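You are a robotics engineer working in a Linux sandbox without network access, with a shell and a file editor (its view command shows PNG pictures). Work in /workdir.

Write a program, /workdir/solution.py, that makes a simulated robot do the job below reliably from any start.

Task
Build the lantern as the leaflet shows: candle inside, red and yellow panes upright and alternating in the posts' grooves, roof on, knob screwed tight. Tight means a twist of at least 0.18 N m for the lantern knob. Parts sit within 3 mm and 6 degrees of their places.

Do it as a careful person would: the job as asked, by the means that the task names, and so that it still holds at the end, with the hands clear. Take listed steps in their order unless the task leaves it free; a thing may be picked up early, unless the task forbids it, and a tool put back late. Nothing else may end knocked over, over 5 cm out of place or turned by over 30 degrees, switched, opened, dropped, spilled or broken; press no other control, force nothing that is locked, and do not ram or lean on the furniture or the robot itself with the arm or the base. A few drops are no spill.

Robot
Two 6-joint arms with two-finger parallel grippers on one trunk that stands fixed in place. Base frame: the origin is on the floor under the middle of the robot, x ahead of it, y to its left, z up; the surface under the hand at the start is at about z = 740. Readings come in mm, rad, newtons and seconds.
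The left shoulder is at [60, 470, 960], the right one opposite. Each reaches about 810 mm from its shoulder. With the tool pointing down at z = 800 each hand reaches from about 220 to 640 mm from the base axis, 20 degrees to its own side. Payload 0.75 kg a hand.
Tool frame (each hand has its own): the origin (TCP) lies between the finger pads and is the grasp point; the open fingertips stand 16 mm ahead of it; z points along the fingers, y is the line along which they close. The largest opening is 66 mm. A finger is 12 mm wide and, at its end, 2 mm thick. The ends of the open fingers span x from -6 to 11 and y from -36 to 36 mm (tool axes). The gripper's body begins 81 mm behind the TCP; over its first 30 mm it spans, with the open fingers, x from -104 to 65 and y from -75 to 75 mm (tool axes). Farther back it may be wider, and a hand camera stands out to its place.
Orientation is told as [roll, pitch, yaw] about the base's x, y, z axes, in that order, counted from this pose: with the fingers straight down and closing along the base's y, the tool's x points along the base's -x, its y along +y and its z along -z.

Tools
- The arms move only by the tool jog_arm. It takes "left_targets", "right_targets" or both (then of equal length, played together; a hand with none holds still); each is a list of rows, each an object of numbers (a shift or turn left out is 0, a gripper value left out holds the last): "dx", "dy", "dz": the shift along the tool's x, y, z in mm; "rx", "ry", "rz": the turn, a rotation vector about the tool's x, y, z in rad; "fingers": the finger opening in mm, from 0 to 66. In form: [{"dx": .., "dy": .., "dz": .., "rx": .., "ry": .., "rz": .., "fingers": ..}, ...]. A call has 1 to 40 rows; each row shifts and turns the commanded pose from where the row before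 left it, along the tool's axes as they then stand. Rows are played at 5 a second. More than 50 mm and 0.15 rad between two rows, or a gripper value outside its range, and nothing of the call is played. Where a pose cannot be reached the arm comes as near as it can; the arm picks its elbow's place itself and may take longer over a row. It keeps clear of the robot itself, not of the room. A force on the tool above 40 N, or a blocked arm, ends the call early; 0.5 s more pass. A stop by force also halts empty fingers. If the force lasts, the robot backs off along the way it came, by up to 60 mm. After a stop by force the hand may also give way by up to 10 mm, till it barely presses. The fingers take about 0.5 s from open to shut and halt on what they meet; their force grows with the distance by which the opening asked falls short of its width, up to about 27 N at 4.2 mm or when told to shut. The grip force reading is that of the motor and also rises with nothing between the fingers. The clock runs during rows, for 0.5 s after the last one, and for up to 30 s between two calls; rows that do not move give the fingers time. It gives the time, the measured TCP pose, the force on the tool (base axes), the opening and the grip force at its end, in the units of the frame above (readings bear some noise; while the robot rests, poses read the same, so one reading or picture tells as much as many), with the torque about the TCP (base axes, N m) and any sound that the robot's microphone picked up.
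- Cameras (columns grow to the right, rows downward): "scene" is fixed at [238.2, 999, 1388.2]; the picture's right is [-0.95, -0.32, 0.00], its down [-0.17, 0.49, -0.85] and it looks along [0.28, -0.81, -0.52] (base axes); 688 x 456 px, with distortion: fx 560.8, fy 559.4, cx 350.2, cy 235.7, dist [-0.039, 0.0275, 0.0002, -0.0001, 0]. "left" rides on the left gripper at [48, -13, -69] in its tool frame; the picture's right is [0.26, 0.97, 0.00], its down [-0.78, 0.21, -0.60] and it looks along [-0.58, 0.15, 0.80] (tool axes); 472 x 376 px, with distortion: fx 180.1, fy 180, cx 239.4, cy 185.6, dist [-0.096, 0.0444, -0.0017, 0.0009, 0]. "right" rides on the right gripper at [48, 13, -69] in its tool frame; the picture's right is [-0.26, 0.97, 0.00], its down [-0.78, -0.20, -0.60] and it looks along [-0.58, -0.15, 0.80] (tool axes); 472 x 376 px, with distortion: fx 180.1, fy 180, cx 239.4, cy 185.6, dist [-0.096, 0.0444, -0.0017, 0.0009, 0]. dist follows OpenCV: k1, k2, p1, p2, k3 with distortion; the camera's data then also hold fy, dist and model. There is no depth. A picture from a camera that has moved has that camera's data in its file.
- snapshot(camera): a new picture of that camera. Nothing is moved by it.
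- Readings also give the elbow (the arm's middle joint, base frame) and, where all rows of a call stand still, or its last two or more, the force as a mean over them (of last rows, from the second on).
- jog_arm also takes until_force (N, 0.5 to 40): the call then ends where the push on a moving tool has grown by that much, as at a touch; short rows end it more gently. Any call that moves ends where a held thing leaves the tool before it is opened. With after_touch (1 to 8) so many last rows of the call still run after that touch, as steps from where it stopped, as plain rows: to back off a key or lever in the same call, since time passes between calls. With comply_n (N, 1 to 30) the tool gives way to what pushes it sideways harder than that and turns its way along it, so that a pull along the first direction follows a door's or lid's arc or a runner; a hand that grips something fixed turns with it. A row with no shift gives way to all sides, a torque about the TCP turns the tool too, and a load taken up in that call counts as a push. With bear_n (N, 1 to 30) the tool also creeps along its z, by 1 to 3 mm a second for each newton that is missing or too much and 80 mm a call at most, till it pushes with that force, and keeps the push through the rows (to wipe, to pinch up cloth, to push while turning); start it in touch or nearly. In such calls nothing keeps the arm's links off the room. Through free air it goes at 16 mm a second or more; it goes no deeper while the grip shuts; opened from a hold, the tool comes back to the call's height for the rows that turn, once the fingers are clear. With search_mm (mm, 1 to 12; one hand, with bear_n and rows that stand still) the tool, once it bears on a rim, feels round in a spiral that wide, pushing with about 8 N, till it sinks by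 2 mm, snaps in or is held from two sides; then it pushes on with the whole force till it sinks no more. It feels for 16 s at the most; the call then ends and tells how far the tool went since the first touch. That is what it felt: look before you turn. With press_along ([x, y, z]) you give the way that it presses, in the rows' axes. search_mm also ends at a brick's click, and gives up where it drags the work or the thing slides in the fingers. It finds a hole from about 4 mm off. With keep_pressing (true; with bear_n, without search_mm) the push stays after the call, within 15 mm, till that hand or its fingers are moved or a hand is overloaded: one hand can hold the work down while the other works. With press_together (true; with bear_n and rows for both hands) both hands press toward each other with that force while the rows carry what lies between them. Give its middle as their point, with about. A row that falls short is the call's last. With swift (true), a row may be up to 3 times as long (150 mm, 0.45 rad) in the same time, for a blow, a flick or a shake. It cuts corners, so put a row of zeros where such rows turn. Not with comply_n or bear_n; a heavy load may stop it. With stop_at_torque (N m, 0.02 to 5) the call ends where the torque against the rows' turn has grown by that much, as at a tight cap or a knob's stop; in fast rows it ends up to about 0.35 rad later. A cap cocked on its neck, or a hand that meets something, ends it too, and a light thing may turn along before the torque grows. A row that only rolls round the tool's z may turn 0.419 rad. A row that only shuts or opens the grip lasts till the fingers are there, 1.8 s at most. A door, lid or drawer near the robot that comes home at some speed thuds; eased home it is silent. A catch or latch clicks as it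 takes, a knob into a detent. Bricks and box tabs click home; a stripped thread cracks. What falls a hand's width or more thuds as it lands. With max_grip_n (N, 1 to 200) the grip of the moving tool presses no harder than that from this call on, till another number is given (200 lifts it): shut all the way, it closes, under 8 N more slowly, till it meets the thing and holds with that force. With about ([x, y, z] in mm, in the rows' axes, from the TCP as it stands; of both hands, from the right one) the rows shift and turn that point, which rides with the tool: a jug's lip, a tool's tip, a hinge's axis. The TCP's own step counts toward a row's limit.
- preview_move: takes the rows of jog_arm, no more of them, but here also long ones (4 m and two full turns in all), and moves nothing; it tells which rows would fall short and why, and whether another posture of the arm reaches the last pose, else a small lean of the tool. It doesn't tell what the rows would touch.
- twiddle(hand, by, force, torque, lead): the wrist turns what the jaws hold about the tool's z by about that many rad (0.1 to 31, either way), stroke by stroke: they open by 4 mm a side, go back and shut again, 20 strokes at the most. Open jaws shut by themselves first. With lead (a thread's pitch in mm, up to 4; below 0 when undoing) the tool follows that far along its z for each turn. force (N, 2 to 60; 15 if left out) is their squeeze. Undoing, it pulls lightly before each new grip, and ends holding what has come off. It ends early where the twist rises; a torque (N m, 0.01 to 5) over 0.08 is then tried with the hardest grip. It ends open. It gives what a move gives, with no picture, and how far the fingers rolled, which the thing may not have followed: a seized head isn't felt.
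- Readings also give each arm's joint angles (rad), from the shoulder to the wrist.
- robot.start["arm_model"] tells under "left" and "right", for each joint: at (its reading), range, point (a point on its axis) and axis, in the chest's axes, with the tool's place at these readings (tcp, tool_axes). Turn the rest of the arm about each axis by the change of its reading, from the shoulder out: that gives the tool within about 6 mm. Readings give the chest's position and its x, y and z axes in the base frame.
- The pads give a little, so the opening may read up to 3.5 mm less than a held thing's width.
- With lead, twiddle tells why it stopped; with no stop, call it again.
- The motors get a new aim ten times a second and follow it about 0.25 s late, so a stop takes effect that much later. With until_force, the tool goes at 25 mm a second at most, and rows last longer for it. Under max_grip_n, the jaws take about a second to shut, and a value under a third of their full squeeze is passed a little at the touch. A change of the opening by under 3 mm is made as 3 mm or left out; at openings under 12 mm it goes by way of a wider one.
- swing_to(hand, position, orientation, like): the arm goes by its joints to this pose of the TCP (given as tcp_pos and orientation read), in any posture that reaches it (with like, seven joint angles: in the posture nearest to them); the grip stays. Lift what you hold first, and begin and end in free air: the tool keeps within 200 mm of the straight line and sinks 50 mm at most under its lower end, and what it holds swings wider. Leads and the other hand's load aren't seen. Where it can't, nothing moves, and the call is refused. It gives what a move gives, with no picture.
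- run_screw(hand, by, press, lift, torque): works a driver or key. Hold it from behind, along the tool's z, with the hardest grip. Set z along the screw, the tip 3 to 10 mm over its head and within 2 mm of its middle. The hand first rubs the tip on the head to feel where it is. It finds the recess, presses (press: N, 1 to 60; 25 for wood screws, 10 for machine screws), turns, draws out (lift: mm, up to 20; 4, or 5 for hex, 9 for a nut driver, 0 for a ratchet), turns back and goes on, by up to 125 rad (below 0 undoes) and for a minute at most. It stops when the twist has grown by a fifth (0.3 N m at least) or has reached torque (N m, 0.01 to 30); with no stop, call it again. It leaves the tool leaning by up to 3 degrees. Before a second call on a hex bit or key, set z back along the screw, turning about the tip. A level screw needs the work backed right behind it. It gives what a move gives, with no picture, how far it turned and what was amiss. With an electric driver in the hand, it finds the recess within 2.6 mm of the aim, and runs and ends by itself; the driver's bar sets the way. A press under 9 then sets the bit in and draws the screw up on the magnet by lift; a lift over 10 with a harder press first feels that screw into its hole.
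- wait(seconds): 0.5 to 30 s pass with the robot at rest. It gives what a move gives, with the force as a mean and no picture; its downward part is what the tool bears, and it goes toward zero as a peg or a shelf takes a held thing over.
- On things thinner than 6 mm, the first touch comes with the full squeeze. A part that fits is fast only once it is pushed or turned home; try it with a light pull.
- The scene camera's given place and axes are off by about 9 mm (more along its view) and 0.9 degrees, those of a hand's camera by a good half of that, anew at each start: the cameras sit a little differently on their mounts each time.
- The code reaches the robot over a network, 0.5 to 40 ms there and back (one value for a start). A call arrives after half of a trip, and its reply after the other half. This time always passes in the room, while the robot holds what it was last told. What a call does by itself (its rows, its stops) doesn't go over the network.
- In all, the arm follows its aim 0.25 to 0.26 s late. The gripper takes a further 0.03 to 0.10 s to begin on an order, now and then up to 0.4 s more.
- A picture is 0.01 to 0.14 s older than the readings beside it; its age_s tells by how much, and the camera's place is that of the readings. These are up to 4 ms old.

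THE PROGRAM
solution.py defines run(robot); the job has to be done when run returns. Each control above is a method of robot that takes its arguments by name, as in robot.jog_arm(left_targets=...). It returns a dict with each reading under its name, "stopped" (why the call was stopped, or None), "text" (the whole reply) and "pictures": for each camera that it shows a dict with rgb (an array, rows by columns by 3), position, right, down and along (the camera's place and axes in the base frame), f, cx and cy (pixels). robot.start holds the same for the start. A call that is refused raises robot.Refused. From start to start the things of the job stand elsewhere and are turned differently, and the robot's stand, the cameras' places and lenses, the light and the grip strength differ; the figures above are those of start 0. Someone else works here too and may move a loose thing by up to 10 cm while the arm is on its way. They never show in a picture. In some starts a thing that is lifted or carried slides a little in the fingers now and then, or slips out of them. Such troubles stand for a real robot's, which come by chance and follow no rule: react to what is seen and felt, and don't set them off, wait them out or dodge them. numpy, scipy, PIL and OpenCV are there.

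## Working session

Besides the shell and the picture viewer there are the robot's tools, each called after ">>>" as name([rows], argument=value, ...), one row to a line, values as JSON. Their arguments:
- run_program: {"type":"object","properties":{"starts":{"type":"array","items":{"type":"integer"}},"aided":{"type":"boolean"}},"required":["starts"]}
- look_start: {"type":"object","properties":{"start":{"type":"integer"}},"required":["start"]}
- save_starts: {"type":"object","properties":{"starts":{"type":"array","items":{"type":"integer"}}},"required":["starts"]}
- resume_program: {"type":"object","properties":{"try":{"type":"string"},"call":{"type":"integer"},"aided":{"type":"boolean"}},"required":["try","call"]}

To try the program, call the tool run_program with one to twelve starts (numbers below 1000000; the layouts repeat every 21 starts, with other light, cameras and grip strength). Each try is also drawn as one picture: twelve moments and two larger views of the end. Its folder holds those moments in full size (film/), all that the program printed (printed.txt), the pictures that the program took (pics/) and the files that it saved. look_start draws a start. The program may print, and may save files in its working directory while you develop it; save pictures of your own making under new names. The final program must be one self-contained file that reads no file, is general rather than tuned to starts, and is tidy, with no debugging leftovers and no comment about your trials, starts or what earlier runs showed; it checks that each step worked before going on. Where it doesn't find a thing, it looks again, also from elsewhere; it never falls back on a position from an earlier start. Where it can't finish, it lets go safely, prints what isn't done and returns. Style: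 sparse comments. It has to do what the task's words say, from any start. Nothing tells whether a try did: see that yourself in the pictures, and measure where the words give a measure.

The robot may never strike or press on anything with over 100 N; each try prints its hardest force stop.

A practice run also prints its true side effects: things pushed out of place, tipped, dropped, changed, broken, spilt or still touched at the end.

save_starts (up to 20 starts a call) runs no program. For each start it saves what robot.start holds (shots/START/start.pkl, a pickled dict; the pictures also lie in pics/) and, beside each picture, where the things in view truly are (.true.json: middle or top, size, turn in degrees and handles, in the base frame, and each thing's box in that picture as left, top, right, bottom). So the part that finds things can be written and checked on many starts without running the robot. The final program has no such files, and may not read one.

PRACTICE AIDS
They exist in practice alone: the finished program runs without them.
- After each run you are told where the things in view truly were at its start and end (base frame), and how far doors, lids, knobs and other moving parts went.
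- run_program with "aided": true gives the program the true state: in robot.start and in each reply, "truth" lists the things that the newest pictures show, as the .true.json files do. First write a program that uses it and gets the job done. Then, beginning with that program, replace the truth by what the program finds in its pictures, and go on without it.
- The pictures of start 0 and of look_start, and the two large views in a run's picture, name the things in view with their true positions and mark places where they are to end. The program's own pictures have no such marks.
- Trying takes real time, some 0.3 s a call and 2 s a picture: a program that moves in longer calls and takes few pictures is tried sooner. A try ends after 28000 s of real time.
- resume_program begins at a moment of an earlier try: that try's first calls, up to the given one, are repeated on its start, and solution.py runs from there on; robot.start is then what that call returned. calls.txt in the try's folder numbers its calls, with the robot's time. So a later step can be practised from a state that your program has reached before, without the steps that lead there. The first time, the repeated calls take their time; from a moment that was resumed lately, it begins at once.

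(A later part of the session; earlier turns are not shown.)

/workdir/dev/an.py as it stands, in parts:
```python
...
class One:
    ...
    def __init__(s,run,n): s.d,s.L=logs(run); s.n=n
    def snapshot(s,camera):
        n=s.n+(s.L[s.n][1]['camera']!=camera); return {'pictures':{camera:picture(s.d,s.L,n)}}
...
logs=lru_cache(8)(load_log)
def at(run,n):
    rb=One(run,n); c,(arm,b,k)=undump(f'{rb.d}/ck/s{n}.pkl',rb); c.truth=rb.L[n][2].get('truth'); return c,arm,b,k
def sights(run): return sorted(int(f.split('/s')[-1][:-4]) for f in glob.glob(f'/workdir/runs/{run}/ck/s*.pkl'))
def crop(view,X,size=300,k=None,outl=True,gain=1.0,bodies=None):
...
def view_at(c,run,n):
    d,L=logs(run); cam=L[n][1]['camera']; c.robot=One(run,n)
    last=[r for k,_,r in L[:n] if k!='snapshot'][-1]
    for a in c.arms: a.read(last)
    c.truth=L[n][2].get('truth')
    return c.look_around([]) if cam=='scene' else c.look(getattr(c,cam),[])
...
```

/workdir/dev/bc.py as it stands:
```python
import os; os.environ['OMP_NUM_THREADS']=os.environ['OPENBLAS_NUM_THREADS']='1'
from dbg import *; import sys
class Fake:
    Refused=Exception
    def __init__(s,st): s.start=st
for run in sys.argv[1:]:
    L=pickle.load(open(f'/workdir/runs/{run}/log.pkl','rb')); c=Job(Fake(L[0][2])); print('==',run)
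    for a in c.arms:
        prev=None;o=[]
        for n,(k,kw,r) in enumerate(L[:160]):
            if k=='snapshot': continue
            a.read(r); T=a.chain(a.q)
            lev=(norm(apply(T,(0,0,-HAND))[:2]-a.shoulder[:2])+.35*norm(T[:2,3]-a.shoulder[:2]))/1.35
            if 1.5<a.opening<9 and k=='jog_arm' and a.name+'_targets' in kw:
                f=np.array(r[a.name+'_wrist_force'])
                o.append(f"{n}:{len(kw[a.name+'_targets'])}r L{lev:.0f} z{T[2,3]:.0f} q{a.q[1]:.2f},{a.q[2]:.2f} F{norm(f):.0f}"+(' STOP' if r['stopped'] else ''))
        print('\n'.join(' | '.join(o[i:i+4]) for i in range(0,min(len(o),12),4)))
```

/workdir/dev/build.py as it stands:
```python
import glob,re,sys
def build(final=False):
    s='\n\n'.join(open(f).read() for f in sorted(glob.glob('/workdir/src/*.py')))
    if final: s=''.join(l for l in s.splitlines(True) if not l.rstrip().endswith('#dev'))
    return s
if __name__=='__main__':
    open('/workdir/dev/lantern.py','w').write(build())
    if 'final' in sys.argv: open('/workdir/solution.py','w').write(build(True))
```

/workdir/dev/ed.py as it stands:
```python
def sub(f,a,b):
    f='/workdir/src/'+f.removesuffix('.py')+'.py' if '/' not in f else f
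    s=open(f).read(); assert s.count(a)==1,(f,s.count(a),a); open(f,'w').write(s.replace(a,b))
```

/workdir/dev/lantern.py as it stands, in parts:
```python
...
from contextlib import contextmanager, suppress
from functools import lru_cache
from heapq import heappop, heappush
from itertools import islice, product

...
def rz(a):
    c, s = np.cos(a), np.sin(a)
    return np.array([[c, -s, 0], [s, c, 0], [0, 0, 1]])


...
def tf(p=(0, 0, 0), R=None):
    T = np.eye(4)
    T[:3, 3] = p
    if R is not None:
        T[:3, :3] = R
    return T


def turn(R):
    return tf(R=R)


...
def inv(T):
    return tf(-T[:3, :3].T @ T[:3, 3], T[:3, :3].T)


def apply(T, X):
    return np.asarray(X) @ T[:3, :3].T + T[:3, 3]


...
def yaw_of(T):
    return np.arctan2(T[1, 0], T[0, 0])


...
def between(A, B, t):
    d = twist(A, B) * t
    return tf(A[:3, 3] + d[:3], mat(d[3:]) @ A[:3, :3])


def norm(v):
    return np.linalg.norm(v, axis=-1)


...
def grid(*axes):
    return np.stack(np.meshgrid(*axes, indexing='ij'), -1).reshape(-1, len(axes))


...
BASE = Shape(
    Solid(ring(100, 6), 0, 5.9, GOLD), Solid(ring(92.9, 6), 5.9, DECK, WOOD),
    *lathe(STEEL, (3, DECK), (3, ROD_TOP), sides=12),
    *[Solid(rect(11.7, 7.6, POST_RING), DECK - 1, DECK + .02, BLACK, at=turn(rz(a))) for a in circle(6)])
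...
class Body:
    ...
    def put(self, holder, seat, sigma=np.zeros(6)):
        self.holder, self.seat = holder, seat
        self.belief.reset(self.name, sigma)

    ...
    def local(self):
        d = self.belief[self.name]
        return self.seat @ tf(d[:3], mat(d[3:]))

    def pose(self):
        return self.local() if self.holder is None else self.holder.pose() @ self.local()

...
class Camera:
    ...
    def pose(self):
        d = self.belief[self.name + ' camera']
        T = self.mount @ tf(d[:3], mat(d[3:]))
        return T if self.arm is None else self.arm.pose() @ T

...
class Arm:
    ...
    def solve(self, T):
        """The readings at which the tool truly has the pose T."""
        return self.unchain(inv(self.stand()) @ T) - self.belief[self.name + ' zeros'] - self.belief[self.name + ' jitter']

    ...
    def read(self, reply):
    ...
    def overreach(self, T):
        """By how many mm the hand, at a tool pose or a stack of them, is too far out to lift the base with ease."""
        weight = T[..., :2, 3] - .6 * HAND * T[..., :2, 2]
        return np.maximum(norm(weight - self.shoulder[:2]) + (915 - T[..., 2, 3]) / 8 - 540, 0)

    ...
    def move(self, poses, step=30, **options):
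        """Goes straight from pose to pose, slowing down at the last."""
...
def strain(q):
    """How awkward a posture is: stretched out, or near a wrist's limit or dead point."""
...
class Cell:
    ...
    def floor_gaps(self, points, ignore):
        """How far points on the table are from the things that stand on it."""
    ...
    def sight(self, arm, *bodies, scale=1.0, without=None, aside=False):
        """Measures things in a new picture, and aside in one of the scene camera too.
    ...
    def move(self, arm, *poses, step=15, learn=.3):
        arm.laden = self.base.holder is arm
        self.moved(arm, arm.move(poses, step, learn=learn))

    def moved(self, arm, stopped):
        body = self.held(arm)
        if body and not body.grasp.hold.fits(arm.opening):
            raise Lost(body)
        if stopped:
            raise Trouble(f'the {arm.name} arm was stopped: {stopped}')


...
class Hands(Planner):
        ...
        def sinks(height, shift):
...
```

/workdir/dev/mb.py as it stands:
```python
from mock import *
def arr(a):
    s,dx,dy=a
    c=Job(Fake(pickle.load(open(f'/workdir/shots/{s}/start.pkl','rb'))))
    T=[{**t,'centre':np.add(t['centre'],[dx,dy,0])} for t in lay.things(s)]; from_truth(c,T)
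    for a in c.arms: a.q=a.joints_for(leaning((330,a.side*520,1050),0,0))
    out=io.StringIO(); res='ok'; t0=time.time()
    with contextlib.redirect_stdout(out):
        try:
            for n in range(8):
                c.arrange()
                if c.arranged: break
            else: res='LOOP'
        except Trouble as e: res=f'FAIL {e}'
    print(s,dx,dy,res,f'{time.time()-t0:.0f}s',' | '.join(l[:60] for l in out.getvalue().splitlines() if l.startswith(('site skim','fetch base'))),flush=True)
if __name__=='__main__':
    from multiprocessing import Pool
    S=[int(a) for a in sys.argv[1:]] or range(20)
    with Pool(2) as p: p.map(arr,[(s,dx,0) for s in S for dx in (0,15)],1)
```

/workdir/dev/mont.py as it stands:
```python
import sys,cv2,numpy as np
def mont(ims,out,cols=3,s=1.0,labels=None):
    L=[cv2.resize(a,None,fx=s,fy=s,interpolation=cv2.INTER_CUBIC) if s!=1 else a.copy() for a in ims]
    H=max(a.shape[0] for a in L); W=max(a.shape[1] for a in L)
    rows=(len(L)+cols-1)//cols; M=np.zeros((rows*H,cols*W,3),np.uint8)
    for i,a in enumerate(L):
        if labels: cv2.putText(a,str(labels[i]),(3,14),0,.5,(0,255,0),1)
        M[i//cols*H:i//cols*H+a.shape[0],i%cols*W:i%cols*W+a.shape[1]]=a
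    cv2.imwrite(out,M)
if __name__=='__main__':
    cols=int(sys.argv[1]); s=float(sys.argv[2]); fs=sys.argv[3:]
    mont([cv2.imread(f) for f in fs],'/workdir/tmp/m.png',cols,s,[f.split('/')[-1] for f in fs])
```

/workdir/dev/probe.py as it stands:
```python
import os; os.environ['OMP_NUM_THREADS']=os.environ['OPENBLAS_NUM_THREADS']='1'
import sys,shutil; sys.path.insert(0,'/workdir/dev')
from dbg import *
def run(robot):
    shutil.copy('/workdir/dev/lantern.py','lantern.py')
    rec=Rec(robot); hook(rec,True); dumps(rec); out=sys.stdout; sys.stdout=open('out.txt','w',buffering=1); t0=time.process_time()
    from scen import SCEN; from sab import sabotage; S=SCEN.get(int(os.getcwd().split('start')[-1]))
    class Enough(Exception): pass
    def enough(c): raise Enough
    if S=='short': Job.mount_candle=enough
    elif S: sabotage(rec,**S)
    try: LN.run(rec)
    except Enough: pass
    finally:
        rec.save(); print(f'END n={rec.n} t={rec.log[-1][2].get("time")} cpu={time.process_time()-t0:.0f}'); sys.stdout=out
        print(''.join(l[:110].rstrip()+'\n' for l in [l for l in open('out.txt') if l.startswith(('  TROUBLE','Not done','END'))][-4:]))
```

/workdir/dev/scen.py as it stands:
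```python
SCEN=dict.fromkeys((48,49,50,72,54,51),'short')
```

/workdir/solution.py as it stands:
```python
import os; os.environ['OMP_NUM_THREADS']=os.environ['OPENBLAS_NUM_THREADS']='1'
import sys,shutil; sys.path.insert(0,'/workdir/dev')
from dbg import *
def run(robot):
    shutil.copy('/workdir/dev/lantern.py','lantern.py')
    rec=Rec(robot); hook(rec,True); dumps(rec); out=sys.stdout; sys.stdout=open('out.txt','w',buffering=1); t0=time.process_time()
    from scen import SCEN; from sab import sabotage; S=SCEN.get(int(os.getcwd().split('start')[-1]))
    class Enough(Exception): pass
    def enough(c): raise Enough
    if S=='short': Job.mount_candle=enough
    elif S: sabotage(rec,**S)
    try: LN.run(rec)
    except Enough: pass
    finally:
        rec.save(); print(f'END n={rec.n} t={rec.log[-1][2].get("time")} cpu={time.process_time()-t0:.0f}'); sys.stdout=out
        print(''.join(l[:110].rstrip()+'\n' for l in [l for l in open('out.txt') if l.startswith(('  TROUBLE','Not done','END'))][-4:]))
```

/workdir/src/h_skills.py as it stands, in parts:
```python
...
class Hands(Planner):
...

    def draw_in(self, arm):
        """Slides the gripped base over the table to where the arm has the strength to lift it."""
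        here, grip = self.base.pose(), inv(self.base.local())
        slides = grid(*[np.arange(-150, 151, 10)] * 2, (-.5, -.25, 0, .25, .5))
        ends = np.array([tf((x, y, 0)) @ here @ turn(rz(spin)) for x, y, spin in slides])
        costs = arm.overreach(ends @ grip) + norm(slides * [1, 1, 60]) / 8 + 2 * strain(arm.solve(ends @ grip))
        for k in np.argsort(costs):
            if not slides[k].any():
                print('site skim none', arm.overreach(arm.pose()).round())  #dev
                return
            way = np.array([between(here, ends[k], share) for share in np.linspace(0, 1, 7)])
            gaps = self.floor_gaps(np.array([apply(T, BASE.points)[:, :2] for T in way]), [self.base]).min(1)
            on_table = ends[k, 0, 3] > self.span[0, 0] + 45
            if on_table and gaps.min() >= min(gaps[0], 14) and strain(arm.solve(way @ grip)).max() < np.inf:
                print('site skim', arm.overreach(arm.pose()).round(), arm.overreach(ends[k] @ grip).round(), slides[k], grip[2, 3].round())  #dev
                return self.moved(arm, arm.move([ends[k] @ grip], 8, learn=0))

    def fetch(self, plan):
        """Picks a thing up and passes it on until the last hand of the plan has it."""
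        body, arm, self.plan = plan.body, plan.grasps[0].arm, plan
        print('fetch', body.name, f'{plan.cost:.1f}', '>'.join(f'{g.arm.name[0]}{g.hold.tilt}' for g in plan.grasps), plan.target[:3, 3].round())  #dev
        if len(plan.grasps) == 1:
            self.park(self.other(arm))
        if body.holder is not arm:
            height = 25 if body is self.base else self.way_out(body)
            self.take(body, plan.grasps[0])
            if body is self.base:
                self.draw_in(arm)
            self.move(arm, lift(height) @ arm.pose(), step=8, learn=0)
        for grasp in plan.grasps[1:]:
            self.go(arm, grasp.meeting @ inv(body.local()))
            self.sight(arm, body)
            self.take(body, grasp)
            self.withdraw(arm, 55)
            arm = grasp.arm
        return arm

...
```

```bash
cd /workdir; sed -n '9,40p' runs/042_start49/out.txt | cut -c1-170; cd dev; python3 bc.py 042_start49 042_start72 042_start50; timeout 200 python3 mock.py 18 | cut -c1-200
```

```text
site [372. 126.] cost 3.9 now inf []
fetch base 4.2 r-45 [372. 126. 740.]
   shut n=42 t=124 err=[-0.2  0.1  0.3] w=5.7
site skim 44.0 0.0 [-20.   -70.    -0.25] 128.0
    sight ['base'] 1.0 [0.45]
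    sight ['base'] 5 [0.44]
    sight ['base'] 1.0 [0.44]
    sight ['base'] 5 [0.44]
    watch base:0.44/130 roof:0.87/168 candle:0.96/56 knob:1.00/39 post r:0.95/57 pane r:0.99/113 ['base:0.44/130']
  TROUBLE 52 the base is not where it was @watch
    spot base 0.72@[371. 127.] 0.71@[371. 127.] 0.53@[371. 128.]
    spot base 0.70@[371. 127.] 0.69@[371. 127.]
    watch base:0.90/76 roof:1.00/95 candle:0.98/31 knob:1.00/39 post r:0.99/186 pane r:1.00/58 []
STEP arrange call 61
site [371. 127.] cost -5.4 now 0.6 []
    watch base:0.90/76 roof:1.00/95 candle:0.95/31 knob:1.00/39 post r:0.98/186 pane r:1.00/58 []
STEP enough call 62
END n=62 t=None cpu=50
== 042_start49

42:3r L562 z870 q0.77,1.22 F9 | 43:11r L516 z869 q0.64,1.48 F14 | 44:6r L516 z897 q0.59,1.47 F13 | 45:40r L593 z923 q0.89,0.80 F4
46:2r L594 z897 q0.92,0.84 F4 | 48:10r L594 z869 q0.95,0.88 F7
== 042_start72
43:3r L604 z864 q1.00,0.88 F11 | 44:12r L509 z864 q0.66,1.56 F15 | 45:6r L509 z891 q0.61,1.55 F14 | 46:40r L404 z1013 q0.14,1.83 F14
47:12r L401 z888 q0.37,1.98 F3 | 49:9r L408 z865 q0.46,1.96 F13

== 042_start50
42:3r L563 z869 q0.83,1.22 F9 | 43:10r L520 z869 q0.70,1.47 F12 | 44:6r L520 z895 q0.65,1.46 F14 | 45:40r L375 z973 q0.22,1.89 F3
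46:5r L372 z898 q0.36,1.98 F4 | 48:9r L358 z869 q0.39,2.07 F11

18 ok cpu146 move716s | site [411. 180.] cost -1.2 now 0.3 [] candle:3.5/r60 pane:7.1/r-60>l22 pane:7.1/r78>l-12 knob:3.4/l110@523.467. knob:12.4/l70>r180>l0
```

```bash
cd /workdir && for s in 72 51 50 54; do grep -A4 "skim" runs/042_start$s/out.txt | cut -c1-110; done; sed -n '/^class Body/,/^def /p' src/c_vision.py
```

```text
site skim 86.0 0.0 [-60.    50.    -0.25] 127.0
    watch base:0.93/261 roof:0.68/218 candle:0.99/53 knob:0.97/37 post r:0.96/104 pane r:0.98/110 []
STEP arrange call 53
site [540. 421.] cost -5.4 now 0.6 []
    watch base:0.93/261 roof:0.68/218 candle:0.99/53 knob:0.97/37 post r:0.96/104 pane r:0.98/110 []
site skim 86.0 0.0 [-60.    50.    -0.25] 127.0
    sight ['base'] 1.0 [0.62]
    sight ['base'] 5 [0.98]
    watch base:0.95/76 roof:0.93/201 candle:0.92/62 knob:0.00/0 post r:0.96/134 pane r:1.00/86 []
STEP arrange call 53
site skim 44.0 0.0 [-20.  60.   0.] 129.0
    sight ['base'] 1.0 [0.56]
    sight ['base'] 5 [0.69]
    sight ['base'] 1.0 [0.75]
    sight ['base'] 5 [0.73]
site skim 46.0 0.0 [-40.  30.   0.] 128.0
    watch base:0.92/185 roof:0.91/171 candle:0.95/67 knob:0.98/45 post r:1.00/161 pane r:0.99/40 []
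STEP arrange call 52
site [459. 189.] cost -5.1 now 0.9 []
    watch base:0.92/185 roof:0.90/171 candle:0.95/67 knob:0.98/45 post r:1.00/161 pane r:0.99/40 []
class Body:
    """A thing whose pose is that of its holder (None for the room), a seat on it and a small unknown rest."""

    def __init__(self, belief, name, shape):
        self.belief, self.name, self.shape = belief, name, shape
        self.holder = self.seat = self.grasp = self.home = None
        self.fit, self.points, self.missing, self.tumbled = 0.0, 0, False, False

    def put(self, holder, seat, sigma=np.zeros(6)):
        self.holder, self.seat = holder, seat
        self.belief.reset(self.name, sigma)

    def loosen(self, sigma, frame):
        """Adds doubt along and about the axes of a frame in the room."""
        F = inv(self.pose()) @ frame
        R = F[:3, :3]
        self.belief.loosen(self.name, sigma, np.block([[R, np.cross(F[:3, 3], R.T).T], [np.zeros((3, 3)), R]]))

    def middle(self):
        return apply(self.pose(), self.shape.middle)

    def root(self):
        """The body that bears this one and is itself in a hand or on the table."""
        return self.holder.root() if isinstance(self.holder, Body) else self

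    def local(self):
        d = self.belief[self.name]
        return self.seat @ tf(d[:3], mat(d[3:]))

    def pose(self):
        return self.local() if self.holder is None else self.holder.pose() @ self.local()

    def names(self):
        return [self.name] + ([] if self.holder is None else self.holder.names())

    def seen(self, fit=.6, points=12):
        return self.fit >= fit and self.points >= points


def relative_slopes(belief, camera, body, camera_slopes):
```

```bash
cd /workdir/dev && python3 - <<'EOF'
from ed import sub
s=open('/workdir/src/h_skills.py').read(); a=s.index('    def draw_in(self, arm):'); b=s.index('    def fetch(self, plan):')
s=s[:a]+'''    def way_in(self, arm):
        """The nearest pose to which the gripped base can slide, and at which the arm has the strength to lift it."""
        here, grip = self.base.pose(), inv(self.base.local())
        slides = grid(*[np.arange(-150, 151, 10)] * 2, (-.5, -.25, 0, .25, .5))
        ends = np.array([tf((x, y, 0)) @ here @ turn(rz(spin)) for x, y, spin in slides])
        costs = arm.overreach(ends @ grip) + norm(slides * [1, 1, 100]) / 8 + 2 * strain(arm.solve(ends @ grip))
        for k in takewhile(lambda k: slides[k].any(), np.argsort(costs)):
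            way = np.array([between(here, ends[k], share) for share in np.linspace(0, 1, 7)])
            gaps = self.floor_gaps(np.array([apply(T, BASE.points)[:, :2] for T in way]), [self.base]).min(1)
            on_table = ends[k, 0, 3] > self.span[0, 0] + 45
            if on_table and gaps.min() >= min(gaps[0], 14) and strain(arm.solve(way @ grip)).max() < np.inf:
                print('site skim', arm.overreach(arm.pose()).round(), arm.overreach(ends[k] @ grip).round(), slides[k], grip[2, 3].round())  #dev
                return ends[k]
        return None

    def draw_in(self, arm):
        base, end = self.base, self.way_in(arm)
        if end is None:
            return
        spin = yaw_of(inv(base.pose()) @ end)
        self.moved(arm, arm.move([end @ inv(base.local())], 8, learn=0))
        # The round rod turns in the fingers.
        base.put(arm, base.local() @ turn(rz(-.7 * spin)), [0, 0, 0, 0, 0, .12])
        self.sight(arm, base, scale=2)
        print('   slid', (self.belief['base'] * [1, 1, 1, 57, 57, 57]).round(1), base.fit)  #dev
        base.grasp.hold = copy(base.grasp.hold)
        base.grasp.hold.pose = inv(base.local())

'''+s[b:]
open('/workdir/src/h_skills.py','w').write(s)
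sub('a_geom','from itertools import islice, product','from itertools import islice, product, takewhile')
sub('a_geom','from functools import lru_cache','from copy import copy\nfrom functools import lru_cache')
EOF
python3 build.py; python3 mb.py 0 6 7 8 9 12| sort -n | cut -c1-200; cd ..; grep -n -B12 -A3 "roof sticks" runs/037_start72/out.txt | cut -c1-210 | head -60
```

```text
0 0 0 ok 3s fetch base 2.2 l-55 [430. 172. 740.] | site skim 25.0 0.0 [-20.  20.   0.] 127.0
0 15 0 ok 2s fetch base 2.6 l-55 [415. 162. 740.] | site skim 44.0 0.0 [-40.  20.   0.] 127.0
6 0 0 ok 3s fetch base 2.4 l-55 [477. 608. 740.] | site skim 36.0 0.0 [-40.   0.   0.] 127.0
6 15 0 ok 2s fetch base 2.8 l-55 [482. 608. 740.] | site skim 50.0 0.0 [-30.    20.     0.25] 127.0
7 0 0 ok 2s fetch base 4.4 r-45 [386. 125. 740.] | site skim 48.0 1.0 [-30. -40.   0.] 129.0
7 15 0 ok 2s fetch base 4.8 r-45 [391. 125. 740.] | site skim 60.0 0.0 [ -20.   -100.     -0.25] 129.0
8 0 0 ok 3s fetch base 2.8 l-55 [419. 489. 740.] | site skim 47.0 0.0 [-20.  70.   0.] 127.0
8 15 0 ok 1s fetch base 3.1 l-55 [434. 489. 740.] | site skim 60.0 0.0 [-30.  80.   0.] 127.0
9 0 0 ok 2s fetch base 4.5 l-55 [536. 418. 740.] | site skim 88.0 0.0 [-60.    50.    -0.25] 127.0
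9 15 0 ok 2s fetch base 5.3 l-55 [541. 418. 740.] | site skim 98.0 7.0 [-60.    50.    -0.25] 127.0
12 0 0 ok 2s fetch base 3.1 l-55 [460. 189. 740.] | site skim 48.0 0.0 [-40.  30.   0.] 127.0
12 15 0 ok 2s fetch base 3.5 l-55 [475. 189. 740.] | site skim 60.0 0.0 [-60.  20.   0.] 127.0
316-    spot roof 0.72@[702. 210.] 0.70@[702. 210.] 0.54@[702. 210.]
317-    spot roof 0.71@[702. 210.] 0.71@[701. 210.] 0.58@[702. 210.]
318-    watch base:0.96/301 roof:0.75/215 knob:1.00/37 post r:0.98/54 pane r:0.99/131 []
319-STEP mount_roof call 539
320-fetch roof 3.0 l42 [547. 431. 872.]
321-   shut n=551 t=1222 err=[-0.8 -1.1  0.4] w=33.6
322-    sight ['base', 'roof'] 1 [0.92 0.92 0.72]
323-   over (0, 0) t=1237 tip=[-0.2 -0.5 62.6] rot=[ 0.1  0.4 -0.8] Fz=1.3 inhand=[ 0.2  0.6  0.3  0.3  0.2 -0.4] fit=0.72/201
324-   tried    t=1238 tip=[ 0.2  0.2 54.1] rot=[-0.1  0.  -0.3] Fz=1.3
325-   tried    t=1240 tip=[ 0.1  0.  49. ] rot=[-0.1  0.1 -0.2] Fz=1.6
326-   home     t=1242 tip=[ 2.9  0.5 18. ] rot=[ 0.1 -1.9 -0.4] Fz=22.0
327-   home     t=1243 tip=[ 3.3  0.4 17.6] rot=[ 0.  -2.2 -0.4] Fz=27.3
328:  TROUBLE 562 the roof sticks @mount_roof/fit/insert/push_home
329-    watch base:0.93/264 knob:0.95/37 post r:1.00/53 pane r:0.99/131 []
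330-STEP mount_roof call 564
331-fetch roof 0.4 l42 [548. 430. 872.]
332-    sight ['base', 'roof'] 1 [0.93 0.91 0.66]
333-   over (0, 0) t=1252 tip=[ 0.4 -0.6 68.2] rot=[-0.3  0.2 -0.2] Fz=-1.2 inhand=[-0.2  0.8  2.8  0.2  0.7  1.2] fit=0.66/194
334-   tried    t=1254 tip=[ 0.   0.4 55.8] rot=[-0.2  0.2  0. ] Fz=1.6
335-   tried    t=1256 tip=[ 0.1  0.3 49.7] rot=[-0.1  0.2 -0. ] Fz=0.6
336-   home     t=1258 tip=[ 2.6  0.7 20.4] rot=[ 0.3 -2.2 -0.3] Fz=23.3
337-   home     t=1260 tip=[ 2.5  0.3 19.9] rot=[ 0.1 -2.4 -0.1] Fz=28.2
338:  TROUBLE 573 the roof sticks @mount_roof/fit/insert/push_home
339-    watch base:0.94/264 knob:1.00/37 post r:0.98/54 pane r:0.99/131 []
340-STEP mount_roof call 575
341-fetch roof 0.4 l42 [548. 430. 872.]
```

```bash
cd /workdir; sed -n '342,350p' runs/037_start72/out.txt | cut -c1-160; for f in $(grep -l "fetch roof" runs/0[23]*/out.txt); do echo -n "$f " | cut -c6-17 | tr '\n' ' '; awk '/fetch roof/{p=1; printf "%s ",$4} p&&/home/{match($0,/tip=\[[^]]*\]/); printf "%s ",substr($0,RSTART+4,RLENGTH-4)} p&&/seated roof/{p=0; printf "%s",$0}' $f | tr -s ' ' | cut -c1-150; echo; done | tail -32; grep -n "^ROOF" -A5 src/b_shapes.py
```

```text
    sight ['base', 'roof'] 1 [0.92 0.92 0.72]
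   over (0, 0) t=1269 tip=[-0.2 -1.  68.8] rot=[-0.   0.2  0. ] Fz=0.9 inhand=[-0.6  0.4  3.   0.2  0.8  1.4] fit=0.72/195
   tried    t=1271 tip=[-0.5 -0.3 54.5] rot=[0.  0.2 0. ] Fz=1.0
   tried    t=1272 tip=[-0.1 -0.2 49.4] rot=[ 0.1  0.1 -0. ] Fz=1.6
   home     t=1274 tip=[1.4 0.8 0.5] rot=[ 0.4 -0.3 -0.4] Fz=7.4
    sight ['roof'] 1.0 [0.73]
    sight ['roof'] 5 [0.73]
   seated roof [ 0.   0.  -0.1] 0.76/229
    watch base:0.95/393 knob:0.95/37 post r:1.00/42 pane r:0.99/131 []
032_start26/ l15 [ 1.6 -0. 0.1] seated roof [ 0.5 -0. 0.6] 1.00/257

032_start29/ l0 [ 0.6 0.8 -2.4] seated roof [ 0. 0.4 -0.2] 0.98/287

032_start31/ l0 [ 0.5 -0.9 -0.7] seated roof [-0.1 0.3 -0.1] 0.99/301

032_start35/ l15 [-0.7 1.6 0.1] seated roof [-0.1 0.2 0.3] 0.99/279

032_start37/ l15 l15 [-0.5 0.3 0. ] seated roof [0. 1.1 0.1] 0.97/291

032_start39/ l0 [ 1.5 0.4 -0.2] seated roof [ 0.8 0.8 -0.3] 0.99/306

033_start22/ l0 l0 [ 0.4 -0.1 -1.1] seated roof [-0. 0.6 -0.6] 0.97/309

033_start32/ l0 [ 2.3 0.6 18.2] [ 3.1 0.9 18.4] l0 [ 0.2 0.2 -0.1] seated roof [ 0.7 0.6 -0.2] 0.98/284

033_start42/ l15 [ 1.5 -0.4 -0.4] seated roof [ 0.8 -0. -0.4] 0.96/270

033_start51/ l30 [ 1.1 -0.8 -0.5] seated roof [0.7 0.1 0.3] 0.99/246

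037_start40/ l15 [ 0.9 -0.3 -0.3] seated roof [0.4 0.4 0. ] 0.97/257

037_start48/ l30 l30 [ 1.2 0.1 -0.3] seated roof [-0.3 0. -0.4] 0.99/253

037_start49/ l15 [ 0.3 0.1 -0.3] seated roof [-0. 0.4 -0.8] 0.96/290

037_start50/ l0 [ 0.2 0.3 -0.4] seated roof [ 0. 1.4 -0.3] 0.97/312

037_start54/ l15 [ 1. -0.8 -0.6] seated roof [ 1.1 0.1 -0.4] 1.00/272

037_start72/ l30 l42 [ 2.9 0.5 18. ] [ 3.3 0.4 17.6] l42 [ 2.6 0.7 20.4] [ 2.5 0.3 19.9] l42 [1.4 0.8 0.5] seated roof [ 0. 0. -0.1] 0.76/229

23:ROOF = Shape(
24-    Solid(ring(104, 6), 9, 12, RED), Solid(ring(104, 6), 12, 38, RED, top=ring(17, 6)),
25-    *lathe(ANY, (17, 33), (17, ROOF_HEIGHT), sides=24, lid=GOLD),
26-    *[Solid(rect(14, 5, 105), 3, 16, GOLD, at=turn(rz(a)), mute=True) for a in circle(6)])
27-POST_RACK = Shape(Solid(rect(100.2, 170), 0, 22.3, PINE))
28-PANE_RACK = Shape(Solid(rect(270.2, 110), 0, 20.3, PINE))
```

```bash
cd /workdir/dev && python3 - <<'EOF'
from ed import sub
sub('h_skills','''            if all(sinks(height, shift) for height in (entry - 6, entry - 12) if height > 0):''','''            if all(sinks(height, shift) for height in stages if height > 0):''')
sub('h_skills','''        slender = body in self.posts + self.panes

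''','''        slender = body in self.posts + self.panes
        # The roof's hole narrows in its boss.
        stages = (entry - 6, entry - 12, *(23, 12) * (body is self.roof))

''')
EOF
echo "SCEN={}" > scen.py; python3 build.py; cp probe.py ../solution.py; python3 mock.py 7 0 | cut -c1-60
```

```text
0 ok cpu28 move669s | site [430. 172.] cost 4.0 now inf [] b
7 ok cpu34 move668s | site [386. 125.] cost 3.9 now inf [] b
```

>>> run_program(starts=[69,70,93,63,46,76])

```text
start 69: the program ran to its end; ended at 1402 s after 641 calls; force stops 0; side effects: none; picture: runs/043_start69/film.png
truly, at the start (base frame, mm): lantern base middle [617.0, 137.0, 840.0], turned -11.0 degrees; battery candle middle [437.0, 94.0, 775.0], turned 18.0 degrees; lantern post middle [402.0, 450.0, 811.0], turned -176.0 degrees; lantern post middle [406.0, 395.0, 811.0], turned -176.0 degrees; lantern post middle [410.0, 340.0, 811.0], turned -176.0 degrees; lantern post middle [452.0, 454.0, 811.0], turned -176.0 degrees; lantern post middle [456.0, 399.0, 811.0], turned -176.0 degrees; lantern post middle [460.0, 344.0, 811.0], turned -176.0 degrees; yellow lantern pane middle [415.0, -123.0, 802.0], turned -82.0 degrees; red lantern pane middle [428.0, -215.0, 802.0], turned -82.0 degrees; yellow lantern pane middle [441.0, -307.0, 802.0], turned -82.0 degrees; red lantern pane middle [479.0, -114.0, 802.0], turned -82.0 degrees; yellow lantern pane middle [491.0, -207.0, 802.0], turned -82.0 degrees; red lantern pane middle [504.0, -299.0, 802.0], turned -82.0 degrees; lantern roof middle [715.0, 462.0, 768.0], turned 167.0 degrees; lantern knob middle [432.0, 18.0, 754.0], turned -30.0 degrees
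truly, at the end (base frame, mm): lantern base middle [477.0, 606.0, 840.0], turned 2.0 degrees; lantern post middle [443.0, 543.0, 817.0], turned -119.0 degrees; lantern post middle [548.0, 609.0, 817.0], turned 0.0 degrees; lantern post middle [405.0, 604.0, 817.0], turned -179.0 degrees; lantern post middle [515.0, 545.0, 817.0], turned -58.0 degrees; yellow lantern pane middle [424.0, 573.0, 824.0], turned -58.0 degrees; red lantern pane middle [479.0, 543.0, 824.0], turned -178.0 degrees; yellow lantern pane middle [531.0, 578.0, 824.0], turned 62.0 degrees; lantern roof middle [476.0, 607.0, 900.0], turned -178.0 degrees; lantern knob middle [477.0, 606.0, 948.0], turned -11.0 degrees; post holder middle [430.0, 397.0, 752.0], turned -86.0 degrees; pane holder middle [462.0, -211.0, 751.0], turned -82.0 degrees
  TROUBLE 318 the pane 2 is not where it was @mount_pane/fit/insert
  TROUBLE 484 the knob is not where it was @mount_knob/mount/fit/fetch/move/moved
END n=641 t=1402.1 cpu=263

start 70: the program ran to its end; ended at 2019 s after 836 calls; force stops 0; side effects: none; picture: runs/043_start70/film.png
truly, at the start (base frame, mm): lantern base middle [632.0, -113.0, 840.0], turned 81.0 degrees; battery candle middle [342.0, -133.0, 775.0], turned 167.0 degrees; lantern post middle [359.0, 394.0, 811.0], turned 176.0 degrees; lantern post middle [355.0, 339.0, 811.0], turned 176.0 degrees; lantern post middle [352.0, 284.0, 811.0], turned 176.0 degrees; lantern post middle [409.0, 390.0, 811.0], turned 176.0 degrees; lantern post middle [405.0, 335.0, 811.0], turned 176.0 degrees; lantern post middle [402.0, 280.0, 811.0], turned 176.0 degrees; yellow lantern pane middle [404.0, -50.0, 802.0], turned -92.0 degrees; red lantern pane middle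 [401.0, -143.0, 802.0], turned -92.0 degrees; yellow lantern pane middle [399.0, -236.0, 802.0], turned -92.0 degrees; red lantern pane middle [468.0, -52.0, 802.0], turned -92.0 degrees; yellow lantern pane middle [465.0, -145.0, 802.0], turned -92.0 degrees; red lantern pane middle [463.0, -238.0, 802.0], turned -92.0 degrees; lantern roof middle [606.0, 158.0, 768.0], turned -103.0 degrees; lantern knob middle [595.0, -351.0, 754.0], turned 68.0 degrees
truly, at the end (base frame, mm): lantern base middle [375.0, 129.0, 840.0], turned 80.0 degrees; battery candle middle [376.0, 128.0, 805.0], turned -100.0 degrees; lantern post middle [391.0, 201.0, 817.0], turned 80.0 degrees; lantern post middle [305.0, 104.0, 817.0], turned -160.0 degrees; lantern post middle [430.0, 82.0, 817.0], turned -40.0 degrees; lantern post middle [443.0, 153.0, 817.0], turned 20.0 degrees; lantern post middle [317.0, 175.0, 818.0], turned 140.0 degrees; lantern post middle [362.0, 58.0, 817.0], turned -99.0 degrees; yellow lantern pane middle [311.0, 139.0, 824.0], turned 81.0 degrees; red lantern pane middle [353.0, 187.0, 839.0], turned -162.0 degrees; yellow lantern pane middle [397.0, 70.0, 824.0], turned -160.0 degrees; red lantern pane middle [436.0, 118.0, 824.0], turned -100.0 degrees; yellow lantern pane middle [366.0, 156.0, 819.0], turned -160.0 degrees; red lantern pane middle [335.0, 80.0, 824.0], turned 141.0 degrees; lantern roof middle [606.0, 158.0, 768.0], turned -103.0 degrees; lantern knob middle [595.0, -351.0, 754.0], turned 68.0 degrees
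  TROUBLE 792 the pane 4 cannot be found @recover/recover/find_fallen
  TROUBLE 835 the pane 4 cannot be found @recover/recover/find_fallen
Not done: panes, roof, knob, tightening; the pane 4 cannot be found.
END n=836 t=2019.5 cpu=545

start 93: the program ran to its end; ended at 1469 s after 699 calls; force stops 0; side effects: none; picture: runs/043_start93/film.png
truly, at the start (base frame, mm): lantern base middle [578.0, -15.0, 840.0], turned -110.0 degrees; battery candle middle [721.0, -214.0, 775.0], turned -169.0 degrees; lantern post middle [500.0, 284.0, 811.0], turned 180.0 degrees; lantern post middle [500.0, 229.0, 811.0], turned 180.0 degrees; lantern post middle [500.0, 174.0, 811.0], turned 180.0 degrees; lantern post middle [550.0, 283.0, 811.0], turned 180.0 degrees; lantern post middle [550.0, 228.0, 811.0], turned 180.0 degrees; lantern post middle [550.0, 173.0, 811.0], turned 180.0 degrees; yellow lantern pane middle [500.0, -228.0, 802.0], turned -94.0 degrees; red lantern pane middle [493.0, -321.0, 802.0], turned -94.0 degrees; yellow lantern pane middle [486.0, -414.0, 802.0], turned -94.0 degrees; red lantern pane middle [564.0, -233.0, 802.0], turned -94.0 degrees; yellow lantern pane middle [557.0, -325.0, 802.0], turned -94.0 degrees; red lantern pane middle [550.0, -418.0, 802.0], turned -94.0 degrees; lantern roof middle [714.0, 258.0, 768.0], turned -83.0 degrees; lantern knob middle [646.0, -256.0, 754.0], turned -55.0 degrees
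truly, at the end (base frame, mm): lantern base middle [537.0, 426.0, 840.0], turned -64.0 degrees; lantern post middle [577.0, 486.0, 817.0], turned 59.0 degrees; lantern post middle [505.0, 490.0, 817.0], turned 116.0 degrees; lantern post middle [465.0, 431.0, 817.0], turned 177.0 degrees; yellow lantern pane middle [486.0, 460.0, 824.0], turned -124.0 degrees; red lantern pane middle [541.0, 488.0, 824.0], turned 176.0 degrees; lantern roof middle [537.0, 425.0, 900.0], turned -64.0 degrees; lantern knob middle [537.0, 426.0, 948.0], turned -114.0 degrees; pane holder middle [527.0, -323.0, 751.0], turned -94.0 degrees
  TROUBLE 650 the knob is not where it was @tighten/grip_knob/sight/sight
END n=699 t=1469.4 cpu=278

start 63: the program ran to its end; ended at 1177 s after 597 calls; force stops 0; side effects: none; picture: runs/043_start63/film.png
truly, at the start (base frame, mm): lantern base middle [613.0, 146.0, 840.0], turned -8.0 degrees; battery candle middle [643.0, -92.0, 775.0], turned 0.0 degrees; lantern post middle [364.0, 408.0, 811.0], turned -175.0 degrees; lantern post middle [369.0, 354.0, 811.0], turned -175.0 degrees; lantern post middle [374.0, 299.0, 811.0], turned -175.0 degrees; lantern post middle [413.0, 413.0, 811.0], turned -175.0 degrees; lantern post middle [419.0, 358.0, 811.0], turned -175.0 degrees; lantern post middle [424.0, 304.0, 811.0], turned -175.0 degrees; yellow lantern pane middle [354.0, 11.0, 802.0], turned -82.0 degrees; red lantern pane middle [366.0, -81.0, 802.0], turned -82.0 degrees; yellow lantern pane middle [379.0, -173.0, 802.0], turned -82.0 degrees; red lantern pane middle [417.0, 20.0, 802.0], turned -82.0 degrees; yellow lantern pane middle [430.0, -72.0, 802.0], turned -82.0 degrees; red lantern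 pane middle [443.0, -164.0, 802.0], turned -82.0 degrees; lantern roof middle [671.0, 443.0, 768.0], turned -77.0 degrees; lantern knob middle [564.0, -122.0, 754.0], turned 33.0 degrees
truly, at the end (base frame, mm): lantern base middle [483.0, 180.0, 840.0], turned -41.0 degrees; lantern post middle [497.0, 251.0, 817.0], turned 77.0 degrees; lantern post middle [415.0, 157.0, 817.0], turned -162.0 degrees; lantern post middle [429.0, 228.0, 817.0], turned 140.0 degrees; red lantern pane middle [422.0, 192.0, 824.0], turned 79.0 degrees; yellow lantern pane middle [463.0, 240.0, 824.0], turned 19.0 degrees; lantern roof middle [483.0, 180.0, 900.0], turned -101.0 degrees; lantern knob middle [483.0, 180.0, 948.0], turned -131.0 degrees; post holder middle [393.0, 356.0, 752.0], turned -85.0 degrees
  TROUBLE 42 the base is not where it was @arrange/shift/fetch/take/sight/sight
END n=597 t=1177.0 cpu=197

start 46: the program ran to its end; ended at 1529 s after 663 calls; force stops 0; side effects: none; picture: runs/043_start46/film.png
truly, at the start (base frame, mm): lantern base middle [488.0, 102.0, 840.0], turned -81.0 degrees; battery candle middle [640.0, -6.0, 775.0], turned -72.0 degrees; lantern post middle [379.0, 413.0, 811.0], turned 174.0 degrees; lantern post middle [373.0, 359.0, 811.0], turned 174.0 degrees; lantern post middle [368.0, 304.0, 811.0], turned 174.0 degrees; lantern post middle [429.0, 408.0, 811.0], turned 174.0 degrees; lantern post middle [423.0, 353.0, 811.0], turned 174.0 degrees; lantern post middle [417.0, 299.0, 811.0], turned 174.0 degrees; yellow lantern pane middle [486.0, -104.0, 802.0], turned -90.0 degrees; red lantern pane middle [487.0, -197.0, 802.0], turned -90.0 degrees; yellow lantern pane middle [488.0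, -290.0, 802.0], turned -90.0 degrees; red lantern pane middle [550.0, -103.0, 802.0], turned -90.0 degrees; yellow lantern pane middle [551.0, -196.0, 802.0], turned -90.0 degrees; red lantern pane middle [552.0, -289.0, 802.0], turned -90.0 degrees; lantern roof middle [606.0, 352.0, 768.0], turned 172.0 degrees; lantern knob middle [418.0, -294.0, 754.0], turned 179.0 degrees
truly, at the end (base frame, mm): lantern base middle [426.0, 137.0, 840.0], turned -40.0 degrees; lantern post middle [413.0, 66.0, 817.0], turned -99.0 degrees; lantern post middle [481.0, 90.0, 817.0], turned -39.0 degrees; lantern post middle [371.0, 183.0, 817.0], turned 141.0 degrees; lantern post middle [358.0, 112.0, 817.0], turned -161.0 degrees; red lantern pane middle [386.0, 88.0, 824.0], turned 140.0 degrees; yellow lantern pane middle [447.0, 79.0, 824.0], turned 20.0 degrees; lantern roof middle [427.0, 137.0, 900.0], turned 140.0 degrees; lantern knob middle [426.0, 137.0, 948.0], turned 22.0 degrees; post holder middle [398.0, 356.0, 752.0], turned -96.0 degrees
  TROUBLE 143 the post 2 does not go in @mount_post/fit/insert/push_home
END n=663 t=1529.1 cpu=279

start 76: the program ran to its end; ended at 1112 s after 521 calls; force stops 0; side effects: none; picture: runs/043_start76/film.png
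truly, at the start (base frame, mm): lantern base middle [524.0, 31.0, 840.0], turned 178.0 degrees; battery candle middle [648.0, -121.0, 775.0], turned 68.0 degrees; lantern post middle [352.0, 303.0, 811.0], turned -165.0 degrees; lantern post middle [367.0, 250.0, 811.0], turned -165.0 degrees; lantern post middle [381.0, 197.0, 811.0], turned -165.0 degrees; lantern post middle [400.0, 317.0, 811.0], turned -165.0 degrees; lantern post middle [415.0, 263.0, 811.0], turned -165.0 degrees; lantern post middle [429.0, 210.0, 811.0], turned -165.0 degrees; yellow lantern pane middle [366.0, -179.0, 802.0], turned -64.0 degrees; red lantern pane middle [407.0, -263.0, 802.0], turned -64.0 degrees; yellow lantern pane middle [447.0, -347.0, 802.0], turned -64.0 degrees; red lantern pane middle [424.0, -152.0, 802.0], turned -64.0 degrees; yellow lantern pane middle [464.0, -236.0, 802.0], turned -64.0 degrees; red lantern pane middle [505.0, -319.0, 802.0], turned -64.0 degrees; lantern roof middle [606.0, 289.0, 768.0], turned 180.0 degrees; lantern knob middle [625.0, -295.0, 754.0], turned -94.0 degrees
truly, at the end (base frame, mm): lantern base middle [402.0, 55.0, 840.0], turned 128.0 degrees; lantern post middle [375.0, -12.0, 817.0], turned -112.0 degrees; lantern post middle [331.0, 45.0, 817.0], turned -173.0 degrees; lantern post middle [446.0, -2.0, 817.0], turned -52.0 degrees; yellow lantern pane middle [410.0, -7.0, 824.0], turned -173.0 degrees; red lantern pane middle [353.0, 16.0, 824.0], turned -52.0 degrees; lantern roof middle [402.0, 56.0, 900.0], turned 127.0 degrees; lantern knob middle [402.0, 55.0, 948.0], turned -162.0 degrees; post holder middle [391.0, 257.0, 752.0], turned -75.0 degrees; pane holder middle [438.0, -248.0, 751.0], turned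 -64.0 degrees
  TROUBLE 289 the pane 1 is not where it was @mount_pane/fit/insert
END n=521 t=1111.8 cpu=254
```

```bash
cd /workdir; n=$(grep -n TROUBLE runs/043_start70/out.txt | head -1 | cut -d: -f1); grep -n "TROUBLE\|seated pane\|fetch pane" runs/043_start70/out.txt | cut -c1-120 | head -30
```

```text
115:fetch pane 0 1.6 l-12 [312. 137. 769.]
123:   seated pane 0 [ 0.  -0.2  0.5] 0.99/101
127:fetch pane 3 4.0 l35 [435. 115. 769.]
135:   seated pane 3 [-0.2  0.4  0.6] 1.00/44
139:fetch pane 2 4.5 r35 [394.  67. 769.]
147:   seated pane 2 [-0.2 -0.1  0.9] 0.96/50
151:fetch pane 1 6.2 l-38 [352. 185. 769.]
170:   seated pane 1 [-0.6  0.8  0.1] 0.48/73
172:  TROUBLE 324 the pane 1 is not where it was @mount_pane/fit/insert
181:fetch pane 5 6.9 r85>l0 [333.  79. 769.]
201:   seated pane 5 [0.3 0.1 0.2] 0.93/98
205:fetch pane 4 6.7 r78>l-12 [413. 174. 769.]
262:  TROUBLE 454 the pane 4 does not go in @mount_pane/fit/insert/push_home
265:fetch pane 4 0.6 l-12 [414. 174. 769.]
295:  TROUBLE 515 the pane 4 does not go in @mount_pane/fit/insert/push_home
298:fetch pane 4 0.6 l-12 [414. 174. 769.]
327:  TROUBLE 573 the pane 4 does not go in @mount_pane/fit/insert/push_home
330:fetch pane 4 0.6 l-12 [414. 174. 769.]
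354:  TROUBLE 617 the pane 4 is not where it was @mount_pane/fit/insert/push_home/inspect/go/moved
364:  TROUBLE 661 the pane 4 cannot be found @recover/recover/find_fallen
374:  TROUBLE 705 the pane 4 cannot be found @recover/recover/find_fallen
384:  TROUBLE 749 the pane 4 cannot be found @recover/recover/find_fallen
394:  TROUBLE 792 the pane 4 cannot be found @recover/recover/find_fallen
404:  TROUBLE 835 the pane 4 cannot be found @recover/recover/find_fallen
```

```bash
cd /workdir; sed -n '151,180p;205,222p' runs/043_start70/out.txt | cut -c1-170; sed -n '/def confirm/,/^    def [a-z]/p' src/f_find*.py
```

```text
fetch pane 1 6.2 l-38 [352. 185. 769.]
   shut n=306 t=681 err=[0.7 0.5 0.4] w=1.9
    sight ['pane 1'] 1.0 [0.65]
    sight ['pane 1'] 5 [0.57]
   insp inhand=[ 1.1  1.7 -1.   1.1 -0.1  1.1] fit=0.65/77
    sight ['base'] 1 [0.69]
    sight ['base'] 5 [0.7]
   over (0, 0) t=704 tip=[ -1.3   1.1 115.7] rot=[0.3 0.2 0. ] Fz=1.9
    sight ['base'] 0.1 [0.73]
    sight ['base'] 5 [0.73]
   over (0, 0) t=708 tip=[ -2.    1.8 114. ] rot=[ 0.3  0.3 -0.1] Fz=-0.5
    sight ['base'] 0.1 [0.75]
    sight ['base'] 5 [0.74]
   over (0, 0) t=711 tip=[ -1.   -0.4 117.1] rot=[-0.1  0.1  0.2] Fz=3.1
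   tried    t=713 tip=[  0.5  -0.4 105.7] rot=[-0.1 -0.2 -0.2] Fz=2.0
   tried    t=714 tip=[  0.5  -0.7 100. ] rot=[-0.2 -0.2 -0.1] Fz=2.4
   home     t=717 tip=[ 0.7 -0.4 21.2] rot=[-0.1 -0.1 -0.4] Fz=3.8
    sight ['pane 1'] 1.0 [0.6]
    sight ['pane 1'] 5 [0.58]
   seated pane 1 [-0.6  0.8  0.1] 0.48/73
    lean [7.2 6.4]
  TROUBLE 324 the pane 1 is not where it was @mount_pane/fit/insert
    lean [7.]
    confirm pane 1 0.92/65 [ 0.1 -0.3  0.8]
    lean [7.3]
    confirm pane 1 0.89/58 [-0.  -4.7  8. ]
    lean [3.9]
    confirm pane 1 0.95/43 [ 0.1 -1.6  2.4]
    watch base:0.81/475 roof:0.98/251 knob:0.84/31 post r:0.95/55 pane r:1.00/128 ['post 0:0.11/23', 'post 1:0.31/30', 'post 4:0.20/35']
STEP mount_pane call 333
fetch pane 4 6.7 r78>l-12 [413. 174. 769.]
    sight ['pane rack'] 1.0 [0.64]
    sight ['pane rack'] 5 [0.63]
    sight ['pane rack'] 1.0 [0.68]
    sight ['pane rack'] 5 [0.68]
   shut n=379 t=877 err=[-0.5 -0.3  0.3] w=1.9
    sight ['pane 4'] 1.0 [0.18]
    sight ['pane 4'] 5 [0.68]
    sight ['pane 4'] 1.0 [0.57]
    sight ['pane 4'] 5 [0.55]
   shut n=390 t=912 err=[ 0.7 -0.1 -1.2] w=2.1
    sight ['pane 4'] 1.0 [0.86 0.29]
    sight ['pane 4'] 5 [0.98 0.7 ]
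   insp inhand=[ 0.3 -1.2 -7.6 -0.   5.8 -1.9] fit=0.70/58
    sight ['base'] 1 [0.7]
    sight ['base'] 5 [0.69]
   over (0, 0) t=936 tip=[ -0.9  -2.5 118.1] rot=[-0.3 -0.  -0.1] Fz=1.7
    sight ['base'] 0.1 [0.67]
    def confirm(self, body):
        """Looks for a part at its seat from other places. If it is there but askew, it counts as loose again."""
        holder, seat, askew, self.tried = body.holder, body.seat, [], []
        for _ in range(3):
            view = self.glance(apply(body.pose(), body.shape.middle * 1.6), body)
            wedged = body in self.panes and holder is self.base and self.wedged(body, [view])
            body.put(holder, seat, SEATED * 6 + [0, 1, 3, 0, 0, 0])
            self.doubt(body)
            self.take_in(view)
            print('    confirm', body.name, f'{body.fit:.2f}/{body.points}', self.belief[body.name][:3].round(1))  #dev
            if body.seen(.55, 20) and self.in_seat(body, seat) and not wedged:
                body.put(holder, seat, SEATED * (1 if holder is self.base else 2))
                body.missing = False
                return True
            askew += [body.pose()] if body.seen(.75, 30) or wedged else []
        if len(askew) > 1:
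            body.put(None, askew[-1], SEATED * 5)
            body.missing = False
        return not body.missing

    def find(self, body, views=()):
```

```bash
cd /workdir/dev; cat > v70.py <<'EOF'
from an import *
run='043_start70'; S=[n for n in sights(run) if 300<n<335]; print(S)
d,L=logs(run); ims=[]
print([(n,L[n][1]['camera']) for n in range(300,335) if L[n][0]=='snapshot'])
c,arm,b,k=at(run,max(n for n in S if n<=324))
for n in range(310,335):
    if L[n][0]=='snapshot':
        v=view_at(c,run,n); X=apply(c.base.pose(),grid((-80,80),(-80,80),(20,170))) if v.camera.arm is None else apply(c.panes[1].pose(),grid((-45,45),(-20,20),(60,125)))
        im=crop(v,X,330,outl=False); cv2.putText(im,str(n),(5,20),0,.6,(255,255,255),2); ims.append(im)
ims=ims[-8:]
while len(ims)%4: ims.append(ims[0]*0)
cv2.imwrite('/workdir/tmp/m.png',np.vstack([np.hstack(ims[i:i+4]) for i in range(0,len(ims),4)]))
EOF
python3 v70.py
```

```text
[301, 303, 310, 313, 315, 317, 324]
[(301, 'left'), (303, 'left'), (310, 'scene'), (311, 'left'), (313, 'left'), (315, 'left'), (317, 'left'), (324, 'left'), (327, 'left'), (329, 'left'), (331, 'left'), (333, 'scene')]
```

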